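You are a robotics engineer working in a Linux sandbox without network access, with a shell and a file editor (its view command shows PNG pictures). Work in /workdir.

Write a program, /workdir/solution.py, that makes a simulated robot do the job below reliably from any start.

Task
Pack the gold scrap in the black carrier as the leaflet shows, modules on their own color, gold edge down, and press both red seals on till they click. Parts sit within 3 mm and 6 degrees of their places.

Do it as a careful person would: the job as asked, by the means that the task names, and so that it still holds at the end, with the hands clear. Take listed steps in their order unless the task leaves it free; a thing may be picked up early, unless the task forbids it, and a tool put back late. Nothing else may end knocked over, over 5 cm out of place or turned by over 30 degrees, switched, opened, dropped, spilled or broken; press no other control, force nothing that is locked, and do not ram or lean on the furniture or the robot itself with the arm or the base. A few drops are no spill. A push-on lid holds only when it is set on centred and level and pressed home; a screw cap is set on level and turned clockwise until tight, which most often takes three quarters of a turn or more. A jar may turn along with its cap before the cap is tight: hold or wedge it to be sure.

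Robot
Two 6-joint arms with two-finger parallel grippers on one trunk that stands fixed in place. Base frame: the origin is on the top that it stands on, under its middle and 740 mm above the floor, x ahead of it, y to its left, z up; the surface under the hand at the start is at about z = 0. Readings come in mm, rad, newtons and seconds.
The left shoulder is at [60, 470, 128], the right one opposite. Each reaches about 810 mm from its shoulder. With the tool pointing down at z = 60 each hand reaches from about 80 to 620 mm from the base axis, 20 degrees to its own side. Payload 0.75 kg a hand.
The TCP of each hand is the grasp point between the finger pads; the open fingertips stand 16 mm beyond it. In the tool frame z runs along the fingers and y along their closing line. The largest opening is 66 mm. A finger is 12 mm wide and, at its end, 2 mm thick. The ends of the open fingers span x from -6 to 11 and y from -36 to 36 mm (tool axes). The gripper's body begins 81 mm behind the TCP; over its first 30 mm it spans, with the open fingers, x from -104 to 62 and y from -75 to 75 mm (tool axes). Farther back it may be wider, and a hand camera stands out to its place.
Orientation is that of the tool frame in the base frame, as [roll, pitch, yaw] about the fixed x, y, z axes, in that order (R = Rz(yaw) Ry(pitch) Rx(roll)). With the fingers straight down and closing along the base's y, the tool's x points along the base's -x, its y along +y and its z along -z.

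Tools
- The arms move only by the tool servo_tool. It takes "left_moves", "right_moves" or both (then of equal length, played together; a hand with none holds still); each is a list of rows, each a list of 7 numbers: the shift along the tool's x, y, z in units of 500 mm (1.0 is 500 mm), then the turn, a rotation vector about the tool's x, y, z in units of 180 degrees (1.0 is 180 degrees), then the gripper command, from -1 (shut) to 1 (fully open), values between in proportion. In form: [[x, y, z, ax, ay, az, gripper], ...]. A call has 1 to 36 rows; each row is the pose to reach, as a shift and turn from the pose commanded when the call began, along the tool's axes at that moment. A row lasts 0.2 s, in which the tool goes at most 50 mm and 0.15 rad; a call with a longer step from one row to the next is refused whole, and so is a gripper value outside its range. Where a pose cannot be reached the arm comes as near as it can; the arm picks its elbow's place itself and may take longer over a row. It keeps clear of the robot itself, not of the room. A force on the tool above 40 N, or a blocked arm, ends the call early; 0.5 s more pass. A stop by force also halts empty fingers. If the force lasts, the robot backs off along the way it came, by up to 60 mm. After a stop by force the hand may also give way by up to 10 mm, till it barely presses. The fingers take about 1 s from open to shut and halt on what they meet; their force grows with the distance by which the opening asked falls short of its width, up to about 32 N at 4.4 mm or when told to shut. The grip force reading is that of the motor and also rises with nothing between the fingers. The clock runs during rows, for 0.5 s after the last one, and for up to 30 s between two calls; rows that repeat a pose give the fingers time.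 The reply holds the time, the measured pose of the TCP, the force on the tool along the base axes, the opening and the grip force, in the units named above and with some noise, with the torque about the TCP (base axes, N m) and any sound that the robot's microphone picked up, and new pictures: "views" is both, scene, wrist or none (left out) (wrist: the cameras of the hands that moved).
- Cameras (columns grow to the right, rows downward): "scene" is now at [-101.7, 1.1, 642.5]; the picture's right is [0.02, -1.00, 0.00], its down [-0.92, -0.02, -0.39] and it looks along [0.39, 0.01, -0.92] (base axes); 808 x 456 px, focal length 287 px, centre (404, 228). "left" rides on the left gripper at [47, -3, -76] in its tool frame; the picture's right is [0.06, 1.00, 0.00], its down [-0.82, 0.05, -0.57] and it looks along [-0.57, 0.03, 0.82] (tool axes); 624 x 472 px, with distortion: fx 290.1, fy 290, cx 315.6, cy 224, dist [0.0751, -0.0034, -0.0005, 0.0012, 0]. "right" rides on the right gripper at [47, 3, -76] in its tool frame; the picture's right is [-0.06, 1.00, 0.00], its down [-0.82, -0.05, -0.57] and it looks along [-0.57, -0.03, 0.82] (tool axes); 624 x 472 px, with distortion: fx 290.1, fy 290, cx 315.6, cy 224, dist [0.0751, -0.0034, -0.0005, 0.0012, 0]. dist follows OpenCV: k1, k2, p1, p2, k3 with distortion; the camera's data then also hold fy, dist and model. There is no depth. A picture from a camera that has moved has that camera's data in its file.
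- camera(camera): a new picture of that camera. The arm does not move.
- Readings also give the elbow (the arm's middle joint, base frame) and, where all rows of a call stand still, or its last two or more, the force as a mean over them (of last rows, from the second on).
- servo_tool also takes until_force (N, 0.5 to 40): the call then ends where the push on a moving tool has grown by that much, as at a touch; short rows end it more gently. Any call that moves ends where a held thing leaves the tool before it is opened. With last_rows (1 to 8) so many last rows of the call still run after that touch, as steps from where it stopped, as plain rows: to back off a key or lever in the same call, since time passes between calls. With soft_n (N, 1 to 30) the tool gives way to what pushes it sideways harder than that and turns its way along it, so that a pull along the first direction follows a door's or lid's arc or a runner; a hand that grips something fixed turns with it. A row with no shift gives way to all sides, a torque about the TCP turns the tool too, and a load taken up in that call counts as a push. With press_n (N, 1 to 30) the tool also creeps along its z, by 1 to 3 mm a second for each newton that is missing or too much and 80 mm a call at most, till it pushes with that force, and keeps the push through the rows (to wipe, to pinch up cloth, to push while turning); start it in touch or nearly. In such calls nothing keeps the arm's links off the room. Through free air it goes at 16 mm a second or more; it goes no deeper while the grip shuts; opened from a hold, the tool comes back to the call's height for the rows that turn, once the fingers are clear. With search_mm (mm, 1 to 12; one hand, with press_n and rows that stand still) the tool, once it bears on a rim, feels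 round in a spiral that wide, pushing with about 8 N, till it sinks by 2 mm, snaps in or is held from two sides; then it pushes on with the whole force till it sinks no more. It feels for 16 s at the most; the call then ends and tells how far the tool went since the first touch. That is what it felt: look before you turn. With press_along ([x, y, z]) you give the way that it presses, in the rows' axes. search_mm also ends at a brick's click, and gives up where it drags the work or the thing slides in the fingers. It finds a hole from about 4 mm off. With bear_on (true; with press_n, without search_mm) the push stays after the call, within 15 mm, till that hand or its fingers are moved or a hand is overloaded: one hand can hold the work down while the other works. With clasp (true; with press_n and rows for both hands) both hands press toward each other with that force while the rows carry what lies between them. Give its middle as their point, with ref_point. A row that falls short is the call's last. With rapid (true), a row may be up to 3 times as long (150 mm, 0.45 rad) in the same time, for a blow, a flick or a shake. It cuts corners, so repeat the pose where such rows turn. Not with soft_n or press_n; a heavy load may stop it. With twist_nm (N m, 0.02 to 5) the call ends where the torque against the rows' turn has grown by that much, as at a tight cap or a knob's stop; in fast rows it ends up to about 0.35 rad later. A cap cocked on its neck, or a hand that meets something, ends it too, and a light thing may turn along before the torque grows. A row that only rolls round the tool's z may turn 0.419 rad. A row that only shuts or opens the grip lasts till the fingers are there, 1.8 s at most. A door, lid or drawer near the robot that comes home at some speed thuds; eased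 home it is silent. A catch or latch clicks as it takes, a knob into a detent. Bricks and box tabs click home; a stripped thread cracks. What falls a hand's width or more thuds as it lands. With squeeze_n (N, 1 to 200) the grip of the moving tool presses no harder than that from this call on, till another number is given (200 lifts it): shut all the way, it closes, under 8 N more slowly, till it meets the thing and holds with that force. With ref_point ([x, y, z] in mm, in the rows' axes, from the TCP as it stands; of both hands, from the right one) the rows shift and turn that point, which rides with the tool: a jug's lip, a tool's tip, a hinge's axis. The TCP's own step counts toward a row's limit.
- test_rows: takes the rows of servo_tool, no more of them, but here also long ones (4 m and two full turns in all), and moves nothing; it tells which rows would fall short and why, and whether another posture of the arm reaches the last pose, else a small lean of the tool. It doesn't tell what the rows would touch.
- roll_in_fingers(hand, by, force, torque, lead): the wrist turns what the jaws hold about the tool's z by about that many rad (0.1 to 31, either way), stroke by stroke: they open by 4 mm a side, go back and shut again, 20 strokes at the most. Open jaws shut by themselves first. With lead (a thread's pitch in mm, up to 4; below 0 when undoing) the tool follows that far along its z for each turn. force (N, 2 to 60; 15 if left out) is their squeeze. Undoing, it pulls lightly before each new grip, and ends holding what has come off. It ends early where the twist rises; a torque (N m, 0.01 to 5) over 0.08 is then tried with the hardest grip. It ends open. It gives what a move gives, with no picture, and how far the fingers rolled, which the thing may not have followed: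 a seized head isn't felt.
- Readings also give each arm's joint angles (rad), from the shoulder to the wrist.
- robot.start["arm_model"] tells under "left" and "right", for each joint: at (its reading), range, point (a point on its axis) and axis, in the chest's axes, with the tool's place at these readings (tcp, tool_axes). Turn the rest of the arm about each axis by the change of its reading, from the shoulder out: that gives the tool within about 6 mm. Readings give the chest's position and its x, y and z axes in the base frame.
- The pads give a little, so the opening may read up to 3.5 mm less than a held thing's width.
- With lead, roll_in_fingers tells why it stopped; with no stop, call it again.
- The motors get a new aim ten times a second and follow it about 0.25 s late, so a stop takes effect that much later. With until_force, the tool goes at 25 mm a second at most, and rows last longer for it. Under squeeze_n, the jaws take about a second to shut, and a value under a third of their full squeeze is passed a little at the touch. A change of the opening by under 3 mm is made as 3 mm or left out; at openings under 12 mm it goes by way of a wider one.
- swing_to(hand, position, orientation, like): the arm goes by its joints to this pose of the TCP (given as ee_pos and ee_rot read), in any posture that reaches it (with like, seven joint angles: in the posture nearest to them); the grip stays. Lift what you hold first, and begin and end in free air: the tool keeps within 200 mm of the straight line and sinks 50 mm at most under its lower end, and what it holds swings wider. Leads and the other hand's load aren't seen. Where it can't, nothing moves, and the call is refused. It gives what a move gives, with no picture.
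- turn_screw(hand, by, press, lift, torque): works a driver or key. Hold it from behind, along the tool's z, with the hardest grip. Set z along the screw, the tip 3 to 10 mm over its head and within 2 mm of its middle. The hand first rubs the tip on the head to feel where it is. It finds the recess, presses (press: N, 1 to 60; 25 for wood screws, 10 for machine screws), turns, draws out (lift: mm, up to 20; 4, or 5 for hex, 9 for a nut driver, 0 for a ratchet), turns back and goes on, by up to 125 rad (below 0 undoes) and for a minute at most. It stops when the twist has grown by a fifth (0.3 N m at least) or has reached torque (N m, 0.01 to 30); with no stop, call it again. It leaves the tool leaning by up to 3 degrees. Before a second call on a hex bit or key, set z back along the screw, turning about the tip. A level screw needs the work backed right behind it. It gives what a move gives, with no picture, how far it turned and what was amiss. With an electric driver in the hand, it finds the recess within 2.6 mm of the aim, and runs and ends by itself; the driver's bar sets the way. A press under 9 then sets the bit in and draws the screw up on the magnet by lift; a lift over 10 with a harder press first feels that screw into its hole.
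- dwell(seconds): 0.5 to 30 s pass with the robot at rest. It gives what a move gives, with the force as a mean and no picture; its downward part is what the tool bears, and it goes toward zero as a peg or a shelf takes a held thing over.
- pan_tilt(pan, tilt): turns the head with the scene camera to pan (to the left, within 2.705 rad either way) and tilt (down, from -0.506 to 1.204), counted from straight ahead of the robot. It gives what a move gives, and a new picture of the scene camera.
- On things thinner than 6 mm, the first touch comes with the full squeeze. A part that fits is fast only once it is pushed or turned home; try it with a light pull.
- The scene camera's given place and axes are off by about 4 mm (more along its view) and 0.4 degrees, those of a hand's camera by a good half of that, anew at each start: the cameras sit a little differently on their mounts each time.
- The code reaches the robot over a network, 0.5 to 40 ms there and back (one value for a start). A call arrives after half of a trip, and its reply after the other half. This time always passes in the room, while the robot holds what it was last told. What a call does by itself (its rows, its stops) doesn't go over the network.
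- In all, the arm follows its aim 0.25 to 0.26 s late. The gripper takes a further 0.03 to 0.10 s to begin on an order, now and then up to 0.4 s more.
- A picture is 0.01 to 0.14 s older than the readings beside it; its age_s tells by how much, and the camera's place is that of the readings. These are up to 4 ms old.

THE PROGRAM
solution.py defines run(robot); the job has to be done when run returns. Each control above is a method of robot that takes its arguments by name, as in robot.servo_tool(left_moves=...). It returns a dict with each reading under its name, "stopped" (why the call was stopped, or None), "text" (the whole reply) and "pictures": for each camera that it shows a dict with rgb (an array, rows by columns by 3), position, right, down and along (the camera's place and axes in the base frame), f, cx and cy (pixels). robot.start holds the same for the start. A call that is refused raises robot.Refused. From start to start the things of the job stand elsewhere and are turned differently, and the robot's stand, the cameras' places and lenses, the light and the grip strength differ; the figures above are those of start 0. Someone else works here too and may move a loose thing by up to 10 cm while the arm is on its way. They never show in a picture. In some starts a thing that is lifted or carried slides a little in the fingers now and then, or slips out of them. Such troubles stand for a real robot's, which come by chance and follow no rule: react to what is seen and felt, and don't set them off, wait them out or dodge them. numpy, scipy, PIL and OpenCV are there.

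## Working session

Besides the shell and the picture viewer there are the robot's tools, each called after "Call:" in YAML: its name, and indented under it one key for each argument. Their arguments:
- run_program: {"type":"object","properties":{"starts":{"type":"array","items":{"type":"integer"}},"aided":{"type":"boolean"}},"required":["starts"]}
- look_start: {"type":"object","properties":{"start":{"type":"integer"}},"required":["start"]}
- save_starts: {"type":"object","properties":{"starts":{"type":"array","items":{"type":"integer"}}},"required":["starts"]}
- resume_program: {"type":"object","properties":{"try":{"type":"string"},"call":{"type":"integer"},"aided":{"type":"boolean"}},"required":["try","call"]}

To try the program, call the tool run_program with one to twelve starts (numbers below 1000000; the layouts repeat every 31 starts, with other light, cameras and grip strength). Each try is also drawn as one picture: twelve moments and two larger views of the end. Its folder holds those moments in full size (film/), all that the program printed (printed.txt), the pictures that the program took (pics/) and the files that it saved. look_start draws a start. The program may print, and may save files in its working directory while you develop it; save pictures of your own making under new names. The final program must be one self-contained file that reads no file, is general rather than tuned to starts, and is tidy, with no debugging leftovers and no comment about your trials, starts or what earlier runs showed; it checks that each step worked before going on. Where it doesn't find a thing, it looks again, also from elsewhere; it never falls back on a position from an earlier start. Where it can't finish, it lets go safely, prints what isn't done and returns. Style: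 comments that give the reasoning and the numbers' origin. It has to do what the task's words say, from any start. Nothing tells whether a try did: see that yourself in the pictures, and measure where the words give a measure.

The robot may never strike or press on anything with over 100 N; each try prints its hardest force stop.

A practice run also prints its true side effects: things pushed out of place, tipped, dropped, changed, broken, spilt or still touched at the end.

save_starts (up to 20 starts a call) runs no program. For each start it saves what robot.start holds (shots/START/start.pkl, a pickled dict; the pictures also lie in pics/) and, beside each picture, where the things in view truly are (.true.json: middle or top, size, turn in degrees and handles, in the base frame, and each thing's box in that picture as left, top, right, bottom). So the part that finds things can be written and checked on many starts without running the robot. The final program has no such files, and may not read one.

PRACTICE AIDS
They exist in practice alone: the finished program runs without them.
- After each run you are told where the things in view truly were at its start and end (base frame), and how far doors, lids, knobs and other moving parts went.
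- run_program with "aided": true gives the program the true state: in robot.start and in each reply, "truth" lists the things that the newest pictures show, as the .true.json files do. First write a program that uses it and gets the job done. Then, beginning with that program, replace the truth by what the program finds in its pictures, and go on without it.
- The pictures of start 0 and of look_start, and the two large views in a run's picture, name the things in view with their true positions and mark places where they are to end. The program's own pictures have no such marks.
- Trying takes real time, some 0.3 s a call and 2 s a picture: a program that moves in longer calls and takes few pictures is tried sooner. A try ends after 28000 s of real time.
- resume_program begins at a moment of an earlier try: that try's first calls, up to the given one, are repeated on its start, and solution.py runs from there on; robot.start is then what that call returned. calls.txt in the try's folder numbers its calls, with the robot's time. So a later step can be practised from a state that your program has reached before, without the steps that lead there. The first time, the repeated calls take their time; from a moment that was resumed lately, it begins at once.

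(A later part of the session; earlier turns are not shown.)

```bash
cd /workdir && ls -la . dev src runs | head -150 && cat build.sh
```

```text
.:
total 224
drwxr-xr-x  18 agent agent   4096 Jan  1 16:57 .
drwxr-xr-x  22 root  root    4096 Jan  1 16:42 ..
drwxr-xr-x   2 agent agent   4096 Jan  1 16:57 __pycache__
-rwxr-xr-x   1 agent agent    166 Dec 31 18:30 build.sh
drwxr-xr-x   2 agent agent   4096 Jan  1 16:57 dev
-rw-r--r--   1 agent agent  17979 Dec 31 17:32 layouts.txt
drwxr-xr-x   2 agent agent   4096 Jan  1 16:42 pics
drwxr-xr-x 182 agent agent   4096 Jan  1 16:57 runs
drwxr-xr-x  33 agent agent   4096 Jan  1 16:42 shots
-rw-r--r--   1 agent agent 128078 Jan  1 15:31 solution.py
drwxr-xr-x   2 agent agent   4096 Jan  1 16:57 src
drwxr-xr-x   2 agent agent   4096 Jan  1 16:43 src_013
drwxr-xr-x   2 agent agent   4096 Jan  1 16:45 src_017
drwxr-xr-x   2 agent agent   4096 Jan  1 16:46 src_018
drwxr-xr-x   2 agent agent   4096 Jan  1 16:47 src_019
drwxr-xr-x   2 agent agent   4096 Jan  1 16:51 src_024
drwxr-xr-x   2 agent agent   4096 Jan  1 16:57 src_028
drwxr-xr-x   2 agent agent   4096 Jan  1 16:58 src_032
drwxr-xr-x   2 agent agent   4096 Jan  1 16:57 src_034
drwxr-xr-x   3 agent agent   4096 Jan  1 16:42 start0
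drwxr-xr-x   2 agent agent   4096 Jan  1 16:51 v

dev:
total 584
drwxr-xr-x  2 agent agent  4096 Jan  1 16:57 .
drwxr-xr-x 18 agent agent  4096 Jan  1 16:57 ..
-rw-r--r--  1 agent agent  4242 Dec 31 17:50 base.py
-rw-r--r--  1 agent agent 22564 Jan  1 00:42 c19.pkl
-rw-r--r--  1 agent agent 12669 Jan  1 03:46 c22.pkl
-rw-r--r--  1 agent agent  9553 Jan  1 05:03 c23.pkl
-rw-r--r--  1 agent agent  4673 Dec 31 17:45 car.pkl
-rw-r--r--  1 agent agent   932 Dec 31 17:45 car1.py
-rw-r--r--  1 agent agent  1995 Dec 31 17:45 car2.py
-rw-r--r--  1 agent agent  1103 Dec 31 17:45 car3.py
-rw-r--r--  1 agent agent  2125 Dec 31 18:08 col.py
-rw-r--r--  1 agent agent  7428 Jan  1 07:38 debug.py
-rw-r--r--  1 agent agent  2120 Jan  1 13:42 drop.py
-rw-r--r--  1 agent agent  6792 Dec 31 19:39 e1.py
-rw-r--r--  1 agent agent  1010 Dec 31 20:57 e10.py
-rw-r--r--  1 agent agent   824 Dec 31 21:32 e11.py
-rw-r--r--  1 agent agent 15830 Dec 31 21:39 e12.py
-rw-r--r--  1 agent agent 12529 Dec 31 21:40 e13.py
-rw-r--r--  1 agent agent   966 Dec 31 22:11 e14.py
-rw-r--r--  1 agent agent  7602 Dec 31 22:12 e15.py
-rw-r--r--  1 agent agent   806 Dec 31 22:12 e16.py
-rw-r--r--  1 agent agent  1337 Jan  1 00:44 e17.py
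-rw-r--r--  1 agent agent  5714 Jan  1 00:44 e18.py
-rw-r--r--  1 agent agent  7963 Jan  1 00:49 e19.py
-rw-r--r--  1 agent agent 11405 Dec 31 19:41 e2.py
-rw-r--r--  1 agent agent 10802 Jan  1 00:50 e20.py
-rw-r--r--  1 agent agent  1673 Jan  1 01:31 e21.py
-rw-r--r--  1 agent agent  1182 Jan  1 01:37 e22.py
-rw-r--r--  1 agent agent  2583 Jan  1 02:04 e23.py
-rw-r--r--  1 agent agent  1103 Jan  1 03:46 e24.py
-rw-r--r--  1 agent agent  3844 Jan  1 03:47 e25.py
-rw-r--r--  1 agent agent  5327 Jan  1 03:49 e26.py
-rw-r--r--  1 agent agent   906 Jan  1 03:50 e27.py
-rw-r--r--  1 agent agent   584 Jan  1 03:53 e28.py
-rw-r--r--  1 agent agent  1967 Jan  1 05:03 e29.py
-rw-r--r--  1 agent agent  9159 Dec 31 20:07 e3.py
-rw-r--r--  1 agent agent   422 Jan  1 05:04 e30.py
-rw-r--r--  1 agent agent   905 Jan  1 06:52 e31.py
-rw-r--r--  1 agent agent   630 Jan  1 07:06 e32.py
-rw-r--r--  1 agent agent   792 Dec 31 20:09 e4.py
-rw-r--r--  1 agent agent  1052 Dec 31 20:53 e5.py
-rw-r--r--  1 agent agent  3660 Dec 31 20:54 e6.py
-rw-r--r--  1 agent agent  1214 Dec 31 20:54 e7.py
-rw-r--r--  1 agent agent 11343 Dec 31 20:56 e8.py
-rw-r--r--  1 agent agent   799 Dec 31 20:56 e9.py
-rw-r--r--  1 agent agent   281 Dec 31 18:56 ed.py
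-rw-r--r--  1 agent agent   151 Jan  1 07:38 exp.py
-rw-r--r--  1 agent agent  4209 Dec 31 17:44 fing.py
-rw-r--r--  1 agent agent  7062 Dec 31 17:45 fit0.py
-rw-r--r--  1 agent agent  1976 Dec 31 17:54 fr.py
-rw-r--r--  1 agent agent   357 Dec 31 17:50 fr2.py
-rw-r--r--  1 agent agent  1304 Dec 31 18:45 fr3.py
-rw-r--r--  1 agent agent  1149 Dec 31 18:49 fr4.py
-rw-r--r--  1 agent agent   627 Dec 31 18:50 fr5.py
-rw-r--r--  1 agent agent  2152 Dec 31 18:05 geo.py
-rw-r--r--  1 agent agent  2215 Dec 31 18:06 geo2.py
-rw-r--r--  1 agent agent  1763 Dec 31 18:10 geo3.py
-rw-r--r--  1 agent agent  2162 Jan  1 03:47 h1.py
-rw-r--r--  1 agent agent  2032 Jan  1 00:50 h2.py
-rw-r--r--  1 agent agent  2287 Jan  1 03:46 idx.py
-rw-r--r--  1 agent agent  1475 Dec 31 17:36 k1.py
-rw-r--r--  1 agent agent  1967 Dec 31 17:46 kin.py
-rw-r--r--  1 agent agent   981 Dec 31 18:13 leaf.py
-rwxr-xr-x  1 agent agent   324 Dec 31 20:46 lg.sh
-rw-r--r--  1 agent agent  2468 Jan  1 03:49 lib.py
-rw-r--r--  1 agent agent  2415 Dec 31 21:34 lib_old.py
-rw-r--r--  1 agent agent   825 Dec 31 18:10 m2.py
-rw-r--r--  1 agent agent   840 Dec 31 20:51 m3.py
-rw-r--r--  1 agent agent  1752 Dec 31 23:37 m4.py
-rw-r--r--  1 agent agent 10425 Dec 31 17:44 mounts.pkl
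-rw-r--r--  1 agent agent   715 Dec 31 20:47 ov.py
-rw-r--r--  1 agent agent   783 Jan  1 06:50 r77.py
-rw-r--r--  1 agent agent  1073 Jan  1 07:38 resume.py
-rw-r--r--  1 agent agent  1077 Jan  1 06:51 seals.py
-rw-r--r--  1 agent agent   146 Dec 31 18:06 t.py
-rw-r--r--  1 agent agent  1580 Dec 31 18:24 t1.py
-rw-r--r--  1 agent agent   987 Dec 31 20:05 t10.py
-rw-r--r--  1 agent agent   207 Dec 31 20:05 t11.py
-rw-r--r--  1 agent agent   629 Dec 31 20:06 t12.py
-rw-r--r--  1 agent agent   525 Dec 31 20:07 t13.py
-rw-r--r--  1 agent agent   346 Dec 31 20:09 t14.py
-rw-r--r--  1 agent agent  1037 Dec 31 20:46 t15.py
-rw-r--r--  1 agent agent   640 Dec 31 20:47 t16.py
-rw-r--r--  1 agent agent  1206 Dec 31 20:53 t17.py
-rw-r--r--  1 agent agent   421 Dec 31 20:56 t18.py
-rw-r--r--  1 agent agent  1033 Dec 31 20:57 t19.py
-rw-r--r--  1 agent agent   991 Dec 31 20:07 t1b.py
-rw-r--r--  1 agent agent   995 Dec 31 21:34 t1c.py
-rw-r--r--  1 agent agent  1539 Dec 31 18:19 t2.py
-rw-r--r--  1 agent agent   632 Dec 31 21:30 t20.py
-rw-r--r--  1 agent agent   614 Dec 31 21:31 t21.py
-rw-r--r--  1 agent agent  1665 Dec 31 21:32 t22.py
-rw-r--r--  1 agent agent   722 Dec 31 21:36 t23.py
-rw-r--r--  1 agent agent  1317 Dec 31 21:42 t24.py
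-rw-r--r--  1 agent agent  1323 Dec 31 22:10 t25.py
-rw-r--r--  1 agent agent  1723 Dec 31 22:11 t26.py
-rw-r--r--  1 agent agent   835 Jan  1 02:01 t27.py
-rw-r--r--  1 agent agent   583 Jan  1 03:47 t28.py
-rw-r--r--  1 agent agent  1212 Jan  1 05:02 t29.py
-rw-r--r--  1 agent agent  2029 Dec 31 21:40 t3.py
-rw-r--r--  1 agent agent   654 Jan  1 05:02 t30.py
-rw-r--r--  1 agent agent   522 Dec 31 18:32 t4.py
-rw-r--r--  1 agent agent  1131 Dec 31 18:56 t5.py
-rw-r--r--  1 agent agent   558 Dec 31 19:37 t6.py
-rw-r--r--  1 agent agent  1200 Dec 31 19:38 t7.py
-rw-r--r--  1 agent agent  1095 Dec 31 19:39 t8.py
-rw-r--r--  1 agent agent   503 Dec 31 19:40 t9.py
-rw-r--r--  1 agent agent  2272 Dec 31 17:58 vw.py
-rw-r--r--  1 agent agent  1127 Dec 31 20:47 z1.py
-rw-r--r--  1 agent agent   879 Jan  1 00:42 zc.py

runs:
total 2500
drwxr-xr-x 182 agent agent  4096 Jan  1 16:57 .
drwxr-xr-x  18 agent agent  4096 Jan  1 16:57 ..
drwxr-xr-x   2 agent agent  4096 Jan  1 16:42 003_start0
drwxr-xr-x   2 agent agent  4096 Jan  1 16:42 004_start8
drwxr-xr-x   2 agent agent  4096 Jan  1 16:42 005_start3
drwxr-xr-x   2 agent agent  4096 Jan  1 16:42 005_start8
drwxr-xr-x   2 agent agent  4096 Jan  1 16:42 006_start8
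drwxr-xr-x   2 agent agent  4096 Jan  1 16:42 007_start8
drwxr-xr-x   2 agent agent  4096 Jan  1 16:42 008_start3
drwxr-xr-x   2 agent agent  4096 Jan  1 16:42 008_start8
drwxr-xr-x   2 agent agent  4096 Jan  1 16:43 009_start21
#!/bin/sh
cd /workdir; cat src/s[0-9]*.py > solution.py
[ "$1" = final ] || cat dev/debug.py $1 >> solution.py
python3 -m py_compile solution.py && wc -l solution.py
```

```bash
cd /workdir && for k in "100 mm off a shoulder" "out of reach" "outreach" "seen_in_rack" "makes the hand stray"; do echo "$k: $(grep -c "$k" src/*.py | tr '\n' ' ')"; done; wc -l src/*.py solution.py
```

```text
100 mm off a shoulder: src/s1_math.py:0 src/s2_shapes.py:0 src/s3_vision.py:0 src/s3b_hunt.py:0 src/s4_arms.py:0 src/s5_cell.py:1 src/s6_plan.py:0 src/s7_job.py:0 
out of reach: src/s1_math.py:1 src/s2_shapes.py:0 src/s3_vision.py:0 src/s3b_hunt.py:0 src/s4_arms.py:2 src/s5_cell.py:0 src/s6_plan.py:0 src/s7_job.py:0 
outreach: src/s1_math.py:0 src/s2_shapes.py:0 src/s3_vision.py:0 src/s3b_hunt.py:0 src/s4_arms.py:2 src/s5_cell.py:0 src/s6_plan.py:0 src/s7_job.py:0 
seen_in_rack: src/s1_math.py:0 src/s2_shapes.py:0 src/s3_vision.py:0 src/s3b_hunt.py:0 src/s4_arms.py:0 src/s5_cell.py:2 src/s6_plan.py:0 src/s7_job.py:0 
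makes the hand stray: src/s1_math.py:0 src/s2_shapes.py:0 src/s3_vision.py:0 src/s3b_hunt.py:0 src/s4_arms.py:0 src/s5_cell.py:0 src/s6_plan.py:0 src/s7_job.py:1 
   137 src/s1_math.py
   288 src/s2_shapes.py
   383 src/s3_vision.py
   171 src/s3b_hunt.py
   231 src/s4_arms.py
   379 src/s5_cell.py
   204 src/s6_plan.py
   493 src/s7_job.py
  2388 solution.py
  4674 total
```

```bash
cd /workdir && cp -r src src_038 && cat src/s1_math.py src/s2_shapes.py
```

```text
"""Pack the gold scrap: modules, chips, keeper bar, lid and seals, in the leaflet's order.

The arms' readings are off by millimetres and degrees while the seats leave
about 1 mm of play, so nothing is placed by the readings alone.  Edge models of
the things are fitted to every picture, and one Kalman filter estimates both
where the things are and how far each joint's reading is off.

Units are mm, rad and N.  A pose is a 4x4 matrix.
"""
import contextlib
import copy
import functools
import itertools
import re

import cv2
import numpy as np
from scipy.ndimage import gaussian_filter, gaussian_filter1d, maximum_filter
from scipy.spatial.distance import cdist
from scipy.spatial.transform import Rotation

# ----------------------------------------------------------------------------
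# Poses
# ----------------------------------------------------------------------------
EYE = np.eye(4)
UP = np.array([0.0, 0, 1])
DEG = np.pi / 180
CUBE = np.array(list(itertools.product((-1, 1), repeat=3)))


def pose(rot=EYE[:3, :3], pos=(0, 0, 0)):
    T = np.eye(4)
    T[:3, :3], T[:3, 3] = rot, pos
    return T


def shift(x=0.0, y=0.0, z=0.0):
    return pose(pos=(x, y, z))


def turn(axis, angle):
    """A turn about the x (0), y (1) or z (2) axis."""
    T = np.eye(4)
    i, j = (axis + 1) % 3, (axis + 2) % 3
    T[i, i] = T[j, j] = np.cos(angle)
    T[j, i] = np.sin(angle)
    T[i, j] = -T[j, i]
    return T


def inv(T):
    return pose(T[:3, :3].T, -T[:3, :3].T @ T[:3, 3])


def apply(T, points):
    return np.asarray(points, float) @ T[:3, :3].T + T[:3, 3]


def apply_each(poses, points):
    return np.einsum("nij,kj->nki", poses[:, :3, :3], points) + poses[:, None, :3, 3]


def turned_about(rotations, points, places):
    """The poses with these rotations that bring these points to these places."""
    poses = np.tile(EYE, (len(rotations), 1, 1))
    poses[:, :3, :3], poses[:, :3, 3] = rotations.as_matrix(), places - rotations.apply(np.array(points))
    return poses


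def rotvec(T):
    sine = np.array([T[2, 1] - T[1, 2], T[0, 2] - T[2, 0], T[1, 0] - T[0, 1]]) / 2
    angle = np.arctan2(norm(sine), (T[0, 0] + T[1, 1] + T[2, 2] - 1) / 2)
    return sine / np.sinc(angle / np.pi) if angle < 3 else Rotation.from_matrix(T[:3, :3]).as_rotvec()


def nudged(T, d):
    """T shifted by d[:3] and turned by d[3:] about its own origin, both in its parent's axes."""
    return pose(cv2.Rodrigues(np.array(d[3:], float))[0] @ T[:3, :3], T[:3, 3] + d[:3])


def gap(A, B):
    """The nudge that takes B to A."""
    return np.r_[A[:3, 3] - B[:3, 3], rotvec(A[:3, :3] @ B[:3, :3].T)]


def raised(T, height):
    return shift(z=height) @ T


def flattened(T):
    """T set level on the table."""
    return shift(*T[:2, 3]) @ turn(2, np.arctan2(T[1, 0], T[0, 0]))


def norm(v):
    return np.linalg.norm(v, axis=-1)


def unit(v):
    return v / (norm(v)[..., None] + 1e-12)


def in_parts(function, items, size):
    """function(items), worked out part by part to save memory."""
    return np.concatenate([function(items[i:i + size]) for i in range(0, len(items), size)])


# ----------------------------------------------------------------------------
# Arm kinematics (link lengths and joint ranges as robot.start["arm_model"] gives them)
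# ----------------------------------------------------------------------------
DOWN = turn(1, np.pi)               # fingers down, hand camera on the robot's side
UPPER_ARM = np.array([60.0, 0, 300])
FOREARM, HAND = 300.0, 199.74
JOINT_MIN = np.array([-3.0, -1.75, 0.45, -3.0, 0.25, -3.0])  # elbow and wrist are kept off
JOINT_MAX = np.array([3.0, 1.18, 3.05, 3.0, 2.15, 3.0])      # their singular, straight poses


def forward(shoulder, q):
    upper = turn(2, q[0]) @ turn(1, q[1])
    fore = upper @ shift(*UPPER_ARM) @ turn(1, q[2]) @ shift(z=FOREARM)
    return shift(*shoulder) @ fore @ turn(2, q[3]) @ turn(1, q[4]) @ turn(2, q[5]) @ shift(z=HAND)


def inverse(shoulder, T):
    """Elbow-up joint angles for a tool pose; out of reach, those of the stretched arm."""
    wrist = T[:3, 3] - T[:3, 2] * HAND - shoulder
    upper, bend = norm(UPPER_ARM), np.arctan2(UPPER_ARM[0], UPPER_ARM[2])
    elbow = np.arccos(np.clip((wrist @ wrist - upper ** 2 - FOREARM ** 2) / (2 * upper * FOREARM), -1, 1))
    q0 = np.arctan2(wrist[1], wrist[0])
    q1 = (np.arctan2(norm(wrist[:2]), wrist[2]) - bend
          - np.arctan2(FOREARM * np.sin(elbow), upper + FOREARM * np.cos(elbow)))
    q2 = elbow + bend
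    M = (turn(2, q0) @ turn(1, q1 + q2))[:3, :3].T @ T[:3, :3]
    return np.array([q0, q1, q2, np.arctan2(M[1, 2], M[0, 2]), np.arccos(np.clip(M[2, 2], -1, 1)),
                     np.arctan2(M[2, 1], -M[2, 0])])


# ----------------------------------------------------------------------------
# What the things look like (sizes measured in close-up pictures)
# ----------------------------------------------------------------------------
# A tint weighs log(R), log(G), log(B) so that it falls across a thing's edge, from inside to
# outside.  Weights that sum to zero do not respond to shading or to shadows.
DARK = np.array([-1, -1, -1]) / 3
LIGHT = -DARK
GREEN = np.array([-0.8, 1.0, -0.2])
BLUE = np.array([-0.8, -0.2, 1.0])
PURPLE = np.array([0.8, -1.4, 0.6])
GOLD = np.array([0.7, 0.3, -1.0])
GREY = np.array([-0.5, 0.2, 0.9])
PINK = np.array([0.8, -1.0, 0.2])
RED = np.array([1.0, -1.0, 0.0])
WHITE = np.array([-0.4, 0.0, 1.2])


def rectangle(x, y, half_x, half_y):
    return np.array([x, y]) + np.array([[1, -1], [1, 1], [-1, 1], [-1, -1]]) * [half_x, half_y]


def circle(x, y, radius, sides=24):
    a = 2 * np.pi * np.arange(sides) / sides
    return np.array([x, y]) + radius / np.cos(np.pi / sides) ** 0.5 * np.c_[np.cos(a), np.sin(a)]


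def rounded(z0, z1, radius, bottom=True):
    """The (inset, height) profile of a side whose edges are rounded off."""
    a = np.linspace(0, np.pi / 2, 4)
    low = [(radius * (1 - s), z0 + radius * (1 - c)) for s, c in zip(np.sin(a), np.cos(a))]
    high = [(radius * (1 - c), z1 - radius * (1 - s)) for s, c in zip(np.sin(a), np.cos(a))]
    return (low if bottom else [(0, z0)]) + high


def in_stance(rows, poses):
    """Which of these edge samples belong to the thing's look in each pose: it is upright within 45 degrees."""
    return np.multiply.outer(poses[..., 2, 2] - 0.7, rows[:, 19]) >= 0


class Shape:
    """Solid boxes, which hide and obstruct, and sample points along the edges that show."""

    def __init__(self, colour=None, anchor=(0, 0, 0), blob=0, extent=0, period=360, spread=0.1, contrast=0.3):
        # For searches: a patch of this colour, about blob wide, lies round the anchor.  The outline
        # reaches extent from there, repeats after period degrees and stands out by contrast.
        self.colour, self.anchor, self.blob, self.extent = colour, np.array(anchor, float), blob, extent
        self.period, self.spread, self.contrast = period, np.array([spread, spread, 0.3]), contrast
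        self.boxes = np.zeros((0, 6))      # middle and half size
        self.samples = np.zeros((0, 20))   # point, tangent, both faces' normals, outward, tint, line, stance
        self.core, self.core_colours = self.anchor[None], [colour]      # points in its most telling part
        self.lines, self.stance = 0, 0     # edges of stance 1 show only on an upright thing, of -1 on a fallen one

    def box(self, x, y, half_x, half_y, z0, z1):
        self.boxes = np.vstack([self.boxes, [x, y, (z0 + z1) / 2, half_x, half_y, (z1 - z0) / 2]])

    def edge(self, a, b, normal_1, normal_2, out, tint, step, frame=EYE):
        """An edge shows where just one of its two faces is turned to the camera."""
        a, b = np.array(a, float), np.array(b, float)
        count = max(1, int(round(norm(b - a) / step)))
        points = a + ((np.arange(count) + 1) / (count + 1))[:, None] * (b - a)
        axes = np.array([unit(b - a), normal_1, normal_2, unit(np.array(out, float))]) @ frame[:3, :3].T
        rest = np.tile(np.r_[axes.ravel(), tint, self.lines, self.stance], (count, 1))
        self.samples = np.vstack([self.samples, np.c_[apply(frame, points), rest]])

    def prism(self, corners, profile, tint, step=3.0, frame=EYE):
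        """The outline of a convex body; with a profile of one point, of a flat patch."""
        profile = np.array(profile, float)
        rise = np.diff(profile, axis=0)
        slopes = np.vstack([[0, -1], unit(np.c_[rise[:, 1], rise[:, 0]]), [0, 1]])
        along = unit(np.roll(corners, -1, 0) - corners)
        sides = np.c_[along[:, 1], -along[:, 0]]
        for i, side in enumerate(sides):
            a, b = corners[i], corners[(i + 1) % len(corners)]
            for (inset, z), below, above in zip(profile, slopes, slopes[1:]):
                n1, n2 = np.r_[side * below[0], below[1]], np.r_[side * above[0], above[1]]
                self.edge(np.r_[a - inset * side, z], np.r_[b - inset * side, z], n1, n2,
                          n1 + n2 + 1e-3 * np.r_[side, 0], tint, step, frame)
            if profile[-1, 1] - profile[0, 1] > 6 and (len(corners) > 4 or len(profile) == 2):
                n1, n2 = np.r_[sides[i - 1], 0], np.r_[side, 0]
                self.edge(np.r_[a, profile[0, 1]], np.r_[a, profile[-1, 1]], n1, n2, n1 + n2, tint, step, frame)
            self.lines += len(corners) == 4 or i % 6 == 5

    def patch(self, corners, z, tint, step=3.0, frame=EYE):
        self.prism(corners, [(0, z)], tint, step, frame)

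    def surface(self, step=5.0):
        """Points all over the solid boxes, for clearance checks."""
        parts = []
        for box in self.boxes:
            axes = [np.linspace(-1, 1, int(np.ceil(2 * h / step)) + 1) for h in box[3:]]
            grid = np.stack(np.meshgrid(*axes), -1).reshape(-1, 3)
            parts.append(box[:3] + grid[abs(grid).max(1) == 1] * box[3:])
        return np.vstack(parts)


# The carrier's frame: the origin under its middle, x toward the chips.
FLOOR = 8.0
SLOT_X = -100.0 + 20 * np.arange(6)     # three green stripes, then three blue ones
SLOT_TOP = 26.0
PAD_X = {"large chip": 48.0, "small chip": 99.0}
PAD_Y, PAD_TOP, GUIDE_TOP = 38.0, 13.45, 19.0
CHIP_HALF = {"large chip": 24.5, "small chip": 17.5}
BAR_X, HOLE_X, POST_TOP = -50.0, 63.0, 52.0
STUD_X, STUD_TOP, SEAL_SEAT = 152.0, 24.5, 13.2
MODULES = ("green module", "blue module")
MODULE_HALF, MODULE_HEIGHT, PITCH = 66.6, 30.0, 15.75    # its eight packages are PITCH apart
PINS, PLATE_TOP = 3.3, 7.1              # heights on a chip
BAR_HEIGHT, SEAL_HEIGHT, SEAL_RADIUS = 15.6, 17.0, 8.85
LID_TOP, HANDLE_TOP, TAB_TOP = 56.0, 74.0, 4.0
RACK_Y, RACK_FLOOR = -65.0 + 26 * np.arange(6), 8.0
PEDESTAL_TOP = 16.0                     # the chips wait on foam blocks
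LEAFLET_LEAN = 30 * DEG
TABLE_X, TABLE_Y = (-80, 720), 720      # as far as either arm can work
TABLE_MIDDLE = np.array([320.0, 0, 0])


# Each shape's colour, used to seed searches, is (log R/G, log B/G, log brightness) less the table's.
def carrier_shape():
    s = Shape((-0.10, 0.21, -0.76), (0, 0, FLOOR), 250, 190, 360, 0.06)
    s.box(0, 0, 168, 84, 0, FLOOR)
    s.prism(rectangle(0, 0, 168, 84), rounded(0, FLOOR, 2.0), DARK, 6)
    for i, x in enumerate(SLOT_X):
        s.patch(rectangle(x, 0, 6.05, 50), FLOOR, GREEN if i < 3 else BLUE, 4)
    for side in (-1, 1):
        s.box(BAR_X, side * 63.5, 62, 7.5, FLOOR, SLOT_TOP)
        s.box(BAR_X + side * HOLE_X, 0, 3, 3, FLOOR, POST_TOP)
        s.box(side * STUD_X, 0, 4, 4, FLOOR, STUD_TOP)
        for kind, tint in (("large chip", PURPLE), ("small chip", LIGHT)):
            x, half = PAD_X[kind], CHIP_HALF[kind]
            s.box(x, side * PAD_Y, half - 6, half - 6, FLOOR, PAD_TOP)
            s.patch(rectangle(x, side * PAD_Y, half - 6, half - 6), PAD_TOP, tint)
            for cx, cy in rectangle(x, side * PAD_Y, half - 1.25, half - 1.25):
                s.box(cx, cy, 4.75, 4.75, FLOOR, GUIDE_TOP)
    return s


def rack_shape():
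    """The wooden rack with its modules in it."""
    s = Shape((0.05, -0.02, -0.7), (0, 0, RACK_FLOOR), 150, 105, 180, 0.1)
    s.box(0, 0, 72, 79, 0, RACK_FLOOR)
    s.prism(rectangle(0, 0, 72, 79), [(0, 0), (0, RACK_FLOOR)], DARK, 8)
    for side in (-1, 1):
        s.box(side * 55, 0, 6, 79, RACK_FLOOR, 20)
    for y in RACK_Y:
        s.prism(rectangle(0, y, MODULE_HALF, 1.3), [(0, RACK_FLOOR), (0, RACK_FLOOR + MODULE_HEIGHT)], DARK, 8)
    return s


def module_shape(tint, colour):
    s = Shape(colour, (0, 0, MODULE_HEIGHT), 18, 67, 180, 0.22, 0.4)
    s.box(0, 0, MODULE_HALF, 0.65, 0, MODULE_HEIGHT)
    s.box(0, 0, MODULE_HALF - 6, 1.9, 8, 21)
    s.core = np.array([(x, 0, z) for x in np.linspace(-61, 61, 7) for z in (15, 26)])
    lit = (tint + LIGHT) / 2
    for end in (-1, 1):     # from above, only the rim's ends tell where along its length it is
        s.edge((end * MODULE_HALF, -0.6, MODULE_HEIGHT), (end * MODULE_HALF, 0.6, MODULE_HEIGHT),
               (-end * 0.5, 0, 0.87), (0, 0, 0), (end, 0, 0), tint, 0.4)
        s.lines += 1
    for side in (-1, 1):
        for end in (-1, 1):
            a, b = (0, side * 0.65, MODULE_HEIGHT), (end * MODULE_HALF, side * 0.65, MODULE_HEIGHT)
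            s.edge(a, b, UP, (0, side, 0), (0, side, 0), tint, 4)
            s.edge(a, b, -UP, (0, side, 0), (0, side, 0), lit, 6)
            s.lines += 1

        def mark(start, end, depth, out, tint, step):
            # The glossy face mirrors its surroundings when seen more than 60 degrees off its normal.
            s.edge((start[0], side * depth, start[1]), (end[0], side * depth, end[1]),
                   (0, side * 0.87, -0.5), (0, 0, 0), out, tint, step)

        for end in (-1, 1):
            mark((end * MODULE_HALF, 6), (end * MODULE_HALF, MODULE_HEIGHT), 0, (end, 0, 0), tint, 3)
            s.lines += 1
        mark((-64, 5.1), (64, 5.1), 0.7, UP, GOLD, 6)
        s.lines += 1
        for x in PITCH * np.arange(-3.5, 4):    # the black packages
            mark((x - 5.5, 21), (x + 5.5, 21), 0.65, -UP, lit, 11)
            mark((x - 5.5, 8), (x - 5.5, 21), 1.3, (1, 0, 0), lit, 13)
            mark((x + 5.5, 8), (x + 5.5, 21), 1.3, (-1, 0, 0), lit, 13)
        s.lines += 1
    return s


def chip_shape(half, tint, profile, unlit):
    """A ceramic plate with a gold cap on top and a block of gold pins below.  Faces that are not
    turned up to the lamps look nearly black."""
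    s = Shape((0.13, -0.29, -0.40), (0, 0, 8), half, 1.4 * half, 90, 0.08, 0.2)
    s.box(0, 0, half, half, PINS, PLATE_TOP)
    s.box(0, 0, half - 2, half - 2, 0, PINS)
    s.prism(rectangle(0, 0, 0.547 * half, 0.547 * half), [(0, PLATE_TOP), (0, 8)], GOLD, 2.5)
    s.stance = 1
    s.prism(rectangle(0, 0, half, half), profile, tint)
    s.stance = -1
    s.patch(rectangle(0, 0, half, half), PLATE_TOP, unlit)
    s.patch(rectangle(0, 0, half - 2, half - 2), 0, GOLD + LIGHT / 2)
    s.core = np.c_[np.vstack([[0, 0], rectangle(0, 0, 0.4 * half, 0.4 * half)]), np.full(5, 6)]
    s.core_colours += [(0.09, -0.26, 0.05), (-0.08, -0.12, 0.5)]        # gold mirrors the lamps, up to a white glint
    return s


def bar_shape():
    s = Shape((0.52, 0.34, -0.40), (0, 0, BAR_HEIGHT), 100, 70, 180, 0.2)
    s.box(0, 0, 70, 7.9, 0, BAR_HEIGHT)
    s.prism(rectangle(0, 0, 70, 7.9), [(0, 0), (0, BAR_HEIGHT)], PINK)
    s.core = np.linspace((-66, 0, 8), (66, 0, 8), 9)
    for side in (-1, 1):
        s.patch(circle(side * HOLE_X, 0, 3.75, 12), BAR_HEIGHT, DARK)
    return s


def lid_shape(tabs):
    """The handle, the clear shell's top edges and the black tabs, which do not show against the carrier."""
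    s = Shape((-0.04, 0.10, -0.35), (0, 0, LID_TOP), 170, 170, 180, 0.05)
    s.box(0, 0, 130, 76, 0, LID_TOP)
    s.box(0, 0, 35, 9, LID_TOP, HANDLE_TOP)
    s.prism(rectangle(0, 0, 34.7, 8.9), rounded(LID_TOP - 1.5, HANDLE_TOP, 3.0), DARK)
    s.core, s.core_colours = np.linspace((-30, 0, 65), (30, 0, 65), 5), [(-0.10, 0.20, -0.9)]
    corners = np.c_[rectangle(0, 0, 126.7, 75.4), np.full(4, LID_TOP - 0.3)]
    for a, b in zip(corners, np.roll(corners, 1, 0)):
        side = unit((a + b) * (1, 1, 0))
        s.edge(a, b, side, UP, side + UP, DARK, 14)
        s.lines += 1
    for side in (-1, 1):
        s.box(side * 148, 0, 18, 16, 0, TAB_TOP)
        if tabs:
            s.prism(rectangle(side * 148, 0, 18, 16.1), [(0, 0), (0, TAB_TOP)], DARK)
    return s


def seal_shape():
    """A cap as high as it is wide: only the groove under its top tells which way it lies."""
    s = Shape((1.13, 0.07, -0.74), (0, 0, 0.7 * SEAL_HEIGHT), 20, 15, 1, 0.3, 0.7)
    s.box(0, 0, SEAL_RADIUS - 1, SEAL_RADIUS - 1, 0, SEAL_HEIGHT)
    rim = circle(0, 0, SEAL_RADIUS)
    s.prism(rim, [(0, 0), (0, SEAL_HEIGHT - 0.7), (0.7, SEAL_HEIGHT)], RED, 2.5)
    for a, b in zip(rim, np.roll(rim, -1, 0)):
        s.edge(np.r_[a, 12.9], np.r_[b, 12.9], np.r_[unit(a + b), 0], (0, 0, 0), UP, LIGHT, 2.5)
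    s.lines += 1
    bore = circle(0, 0, 4.2, 12)
    for a, b in zip(bore, np.roll(bore, -1, 0)):
        s.edge(np.r_[a, 0], np.r_[b, 0], -UP, (0, 0, 0), np.r_[a + b, 0], DARK, 2)
    s.core = np.array([(0, 0, 4), (0, 0, 13)])
    return s


def leaflet_shape():
    """A board that leans back; the origin is the middle of its front edge on the table."""
    s = Shape((-0.06, 0.13, 0.06), (15, 0, 30), 400, 230, 150, 0.05, 0.15)
    for z in range(0, 265, 15):
        front = (z + 5) * np.tan(LEAFLET_LEAN)
        s.box((front + 195) / 2, 0, (195 - front) / 2, 211, z, z + 15)
    face = turn(1, LEAFLET_LEAN - np.pi / 2)
    for side in (-1, 1):
        s.edge((0, side * 210, 0), (160, side * 210, 0), (0, 0, 1), (0, 0, -1), (0, side, 0), WHITE, 5, face)
        s.lines += 1
    s.edge((0, -210, 0), (0, 210, 0), (0, 0, 1), (0, 0, -1), (-1, 0, 0), WHITE, 10, face)
    return s


# One finger's outline as the hand camera sees it, in the tool frame with y from the finger's pad.
FINGER = np.array([[18.29, 24.11, -34.79], [7.95, 2.0, 16.0], [7.95, -0.05, 16.0], [-1.7, -0.1, 16.0],
                   [-28.52, 7.43, -57.33]])
TIP = np.array([3.0, 0, 16])            # the middle between the fingertips
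OPEN = 66.0


def fingers_shape():
    """The open fingers' sharp edges: they tell how the hand camera really sits on its mount."""
    s = Shape()
    for side in (-1, 1):
        for a, b, out in (((16.8, 20.96, -27.5), (8.77, 3.72, 12.5), (1, 0, 1)),
                          ((7.9, -0.01, 16.0), (2.6, -0.08, 15.95), (0, -1, 0)),
                          ((-3.64, 0.46, 10.5), (-25.95, 6.71, -50.3), (0, -1, 0))):
            a, b = (np.array([a, b]) + (0, OPEN / 2, 0)) * (1, side, 1)
            s.edge(a, b, (0, 0, 1), (0, 0, -1), np.multiply(out, (1, side, 1)), DARK, norm(b - a) / 20)
            s.lines += 1
    return s


SHAPES = {"carrier": carrier_shape(),
          "green module": module_shape(GREEN, (-0.55, -0.20, -0.9)),
          "blue module": module_shape(BLUE, (-0.35, 0.55, -0.8)),
          "large chip": chip_shape(CHIP_HALF["large chip"], PURPLE, [(0, PINS), (0, PLATE_TOP)], PURPLE + DARK),
          "small chip": chip_shape(CHIP_HALF["small chip"], GREY, [(0, PLATE_TOP)], DARK + GREY / 4),
          "bar": bar_shape(), "lid": lid_shape(True), "lid over carrier": lid_shape(False), "seal": seal_shape(),
          "rack": rack_shape(), "leaflet": leaflet_shape(), "fingers": fingers_shape()}
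```

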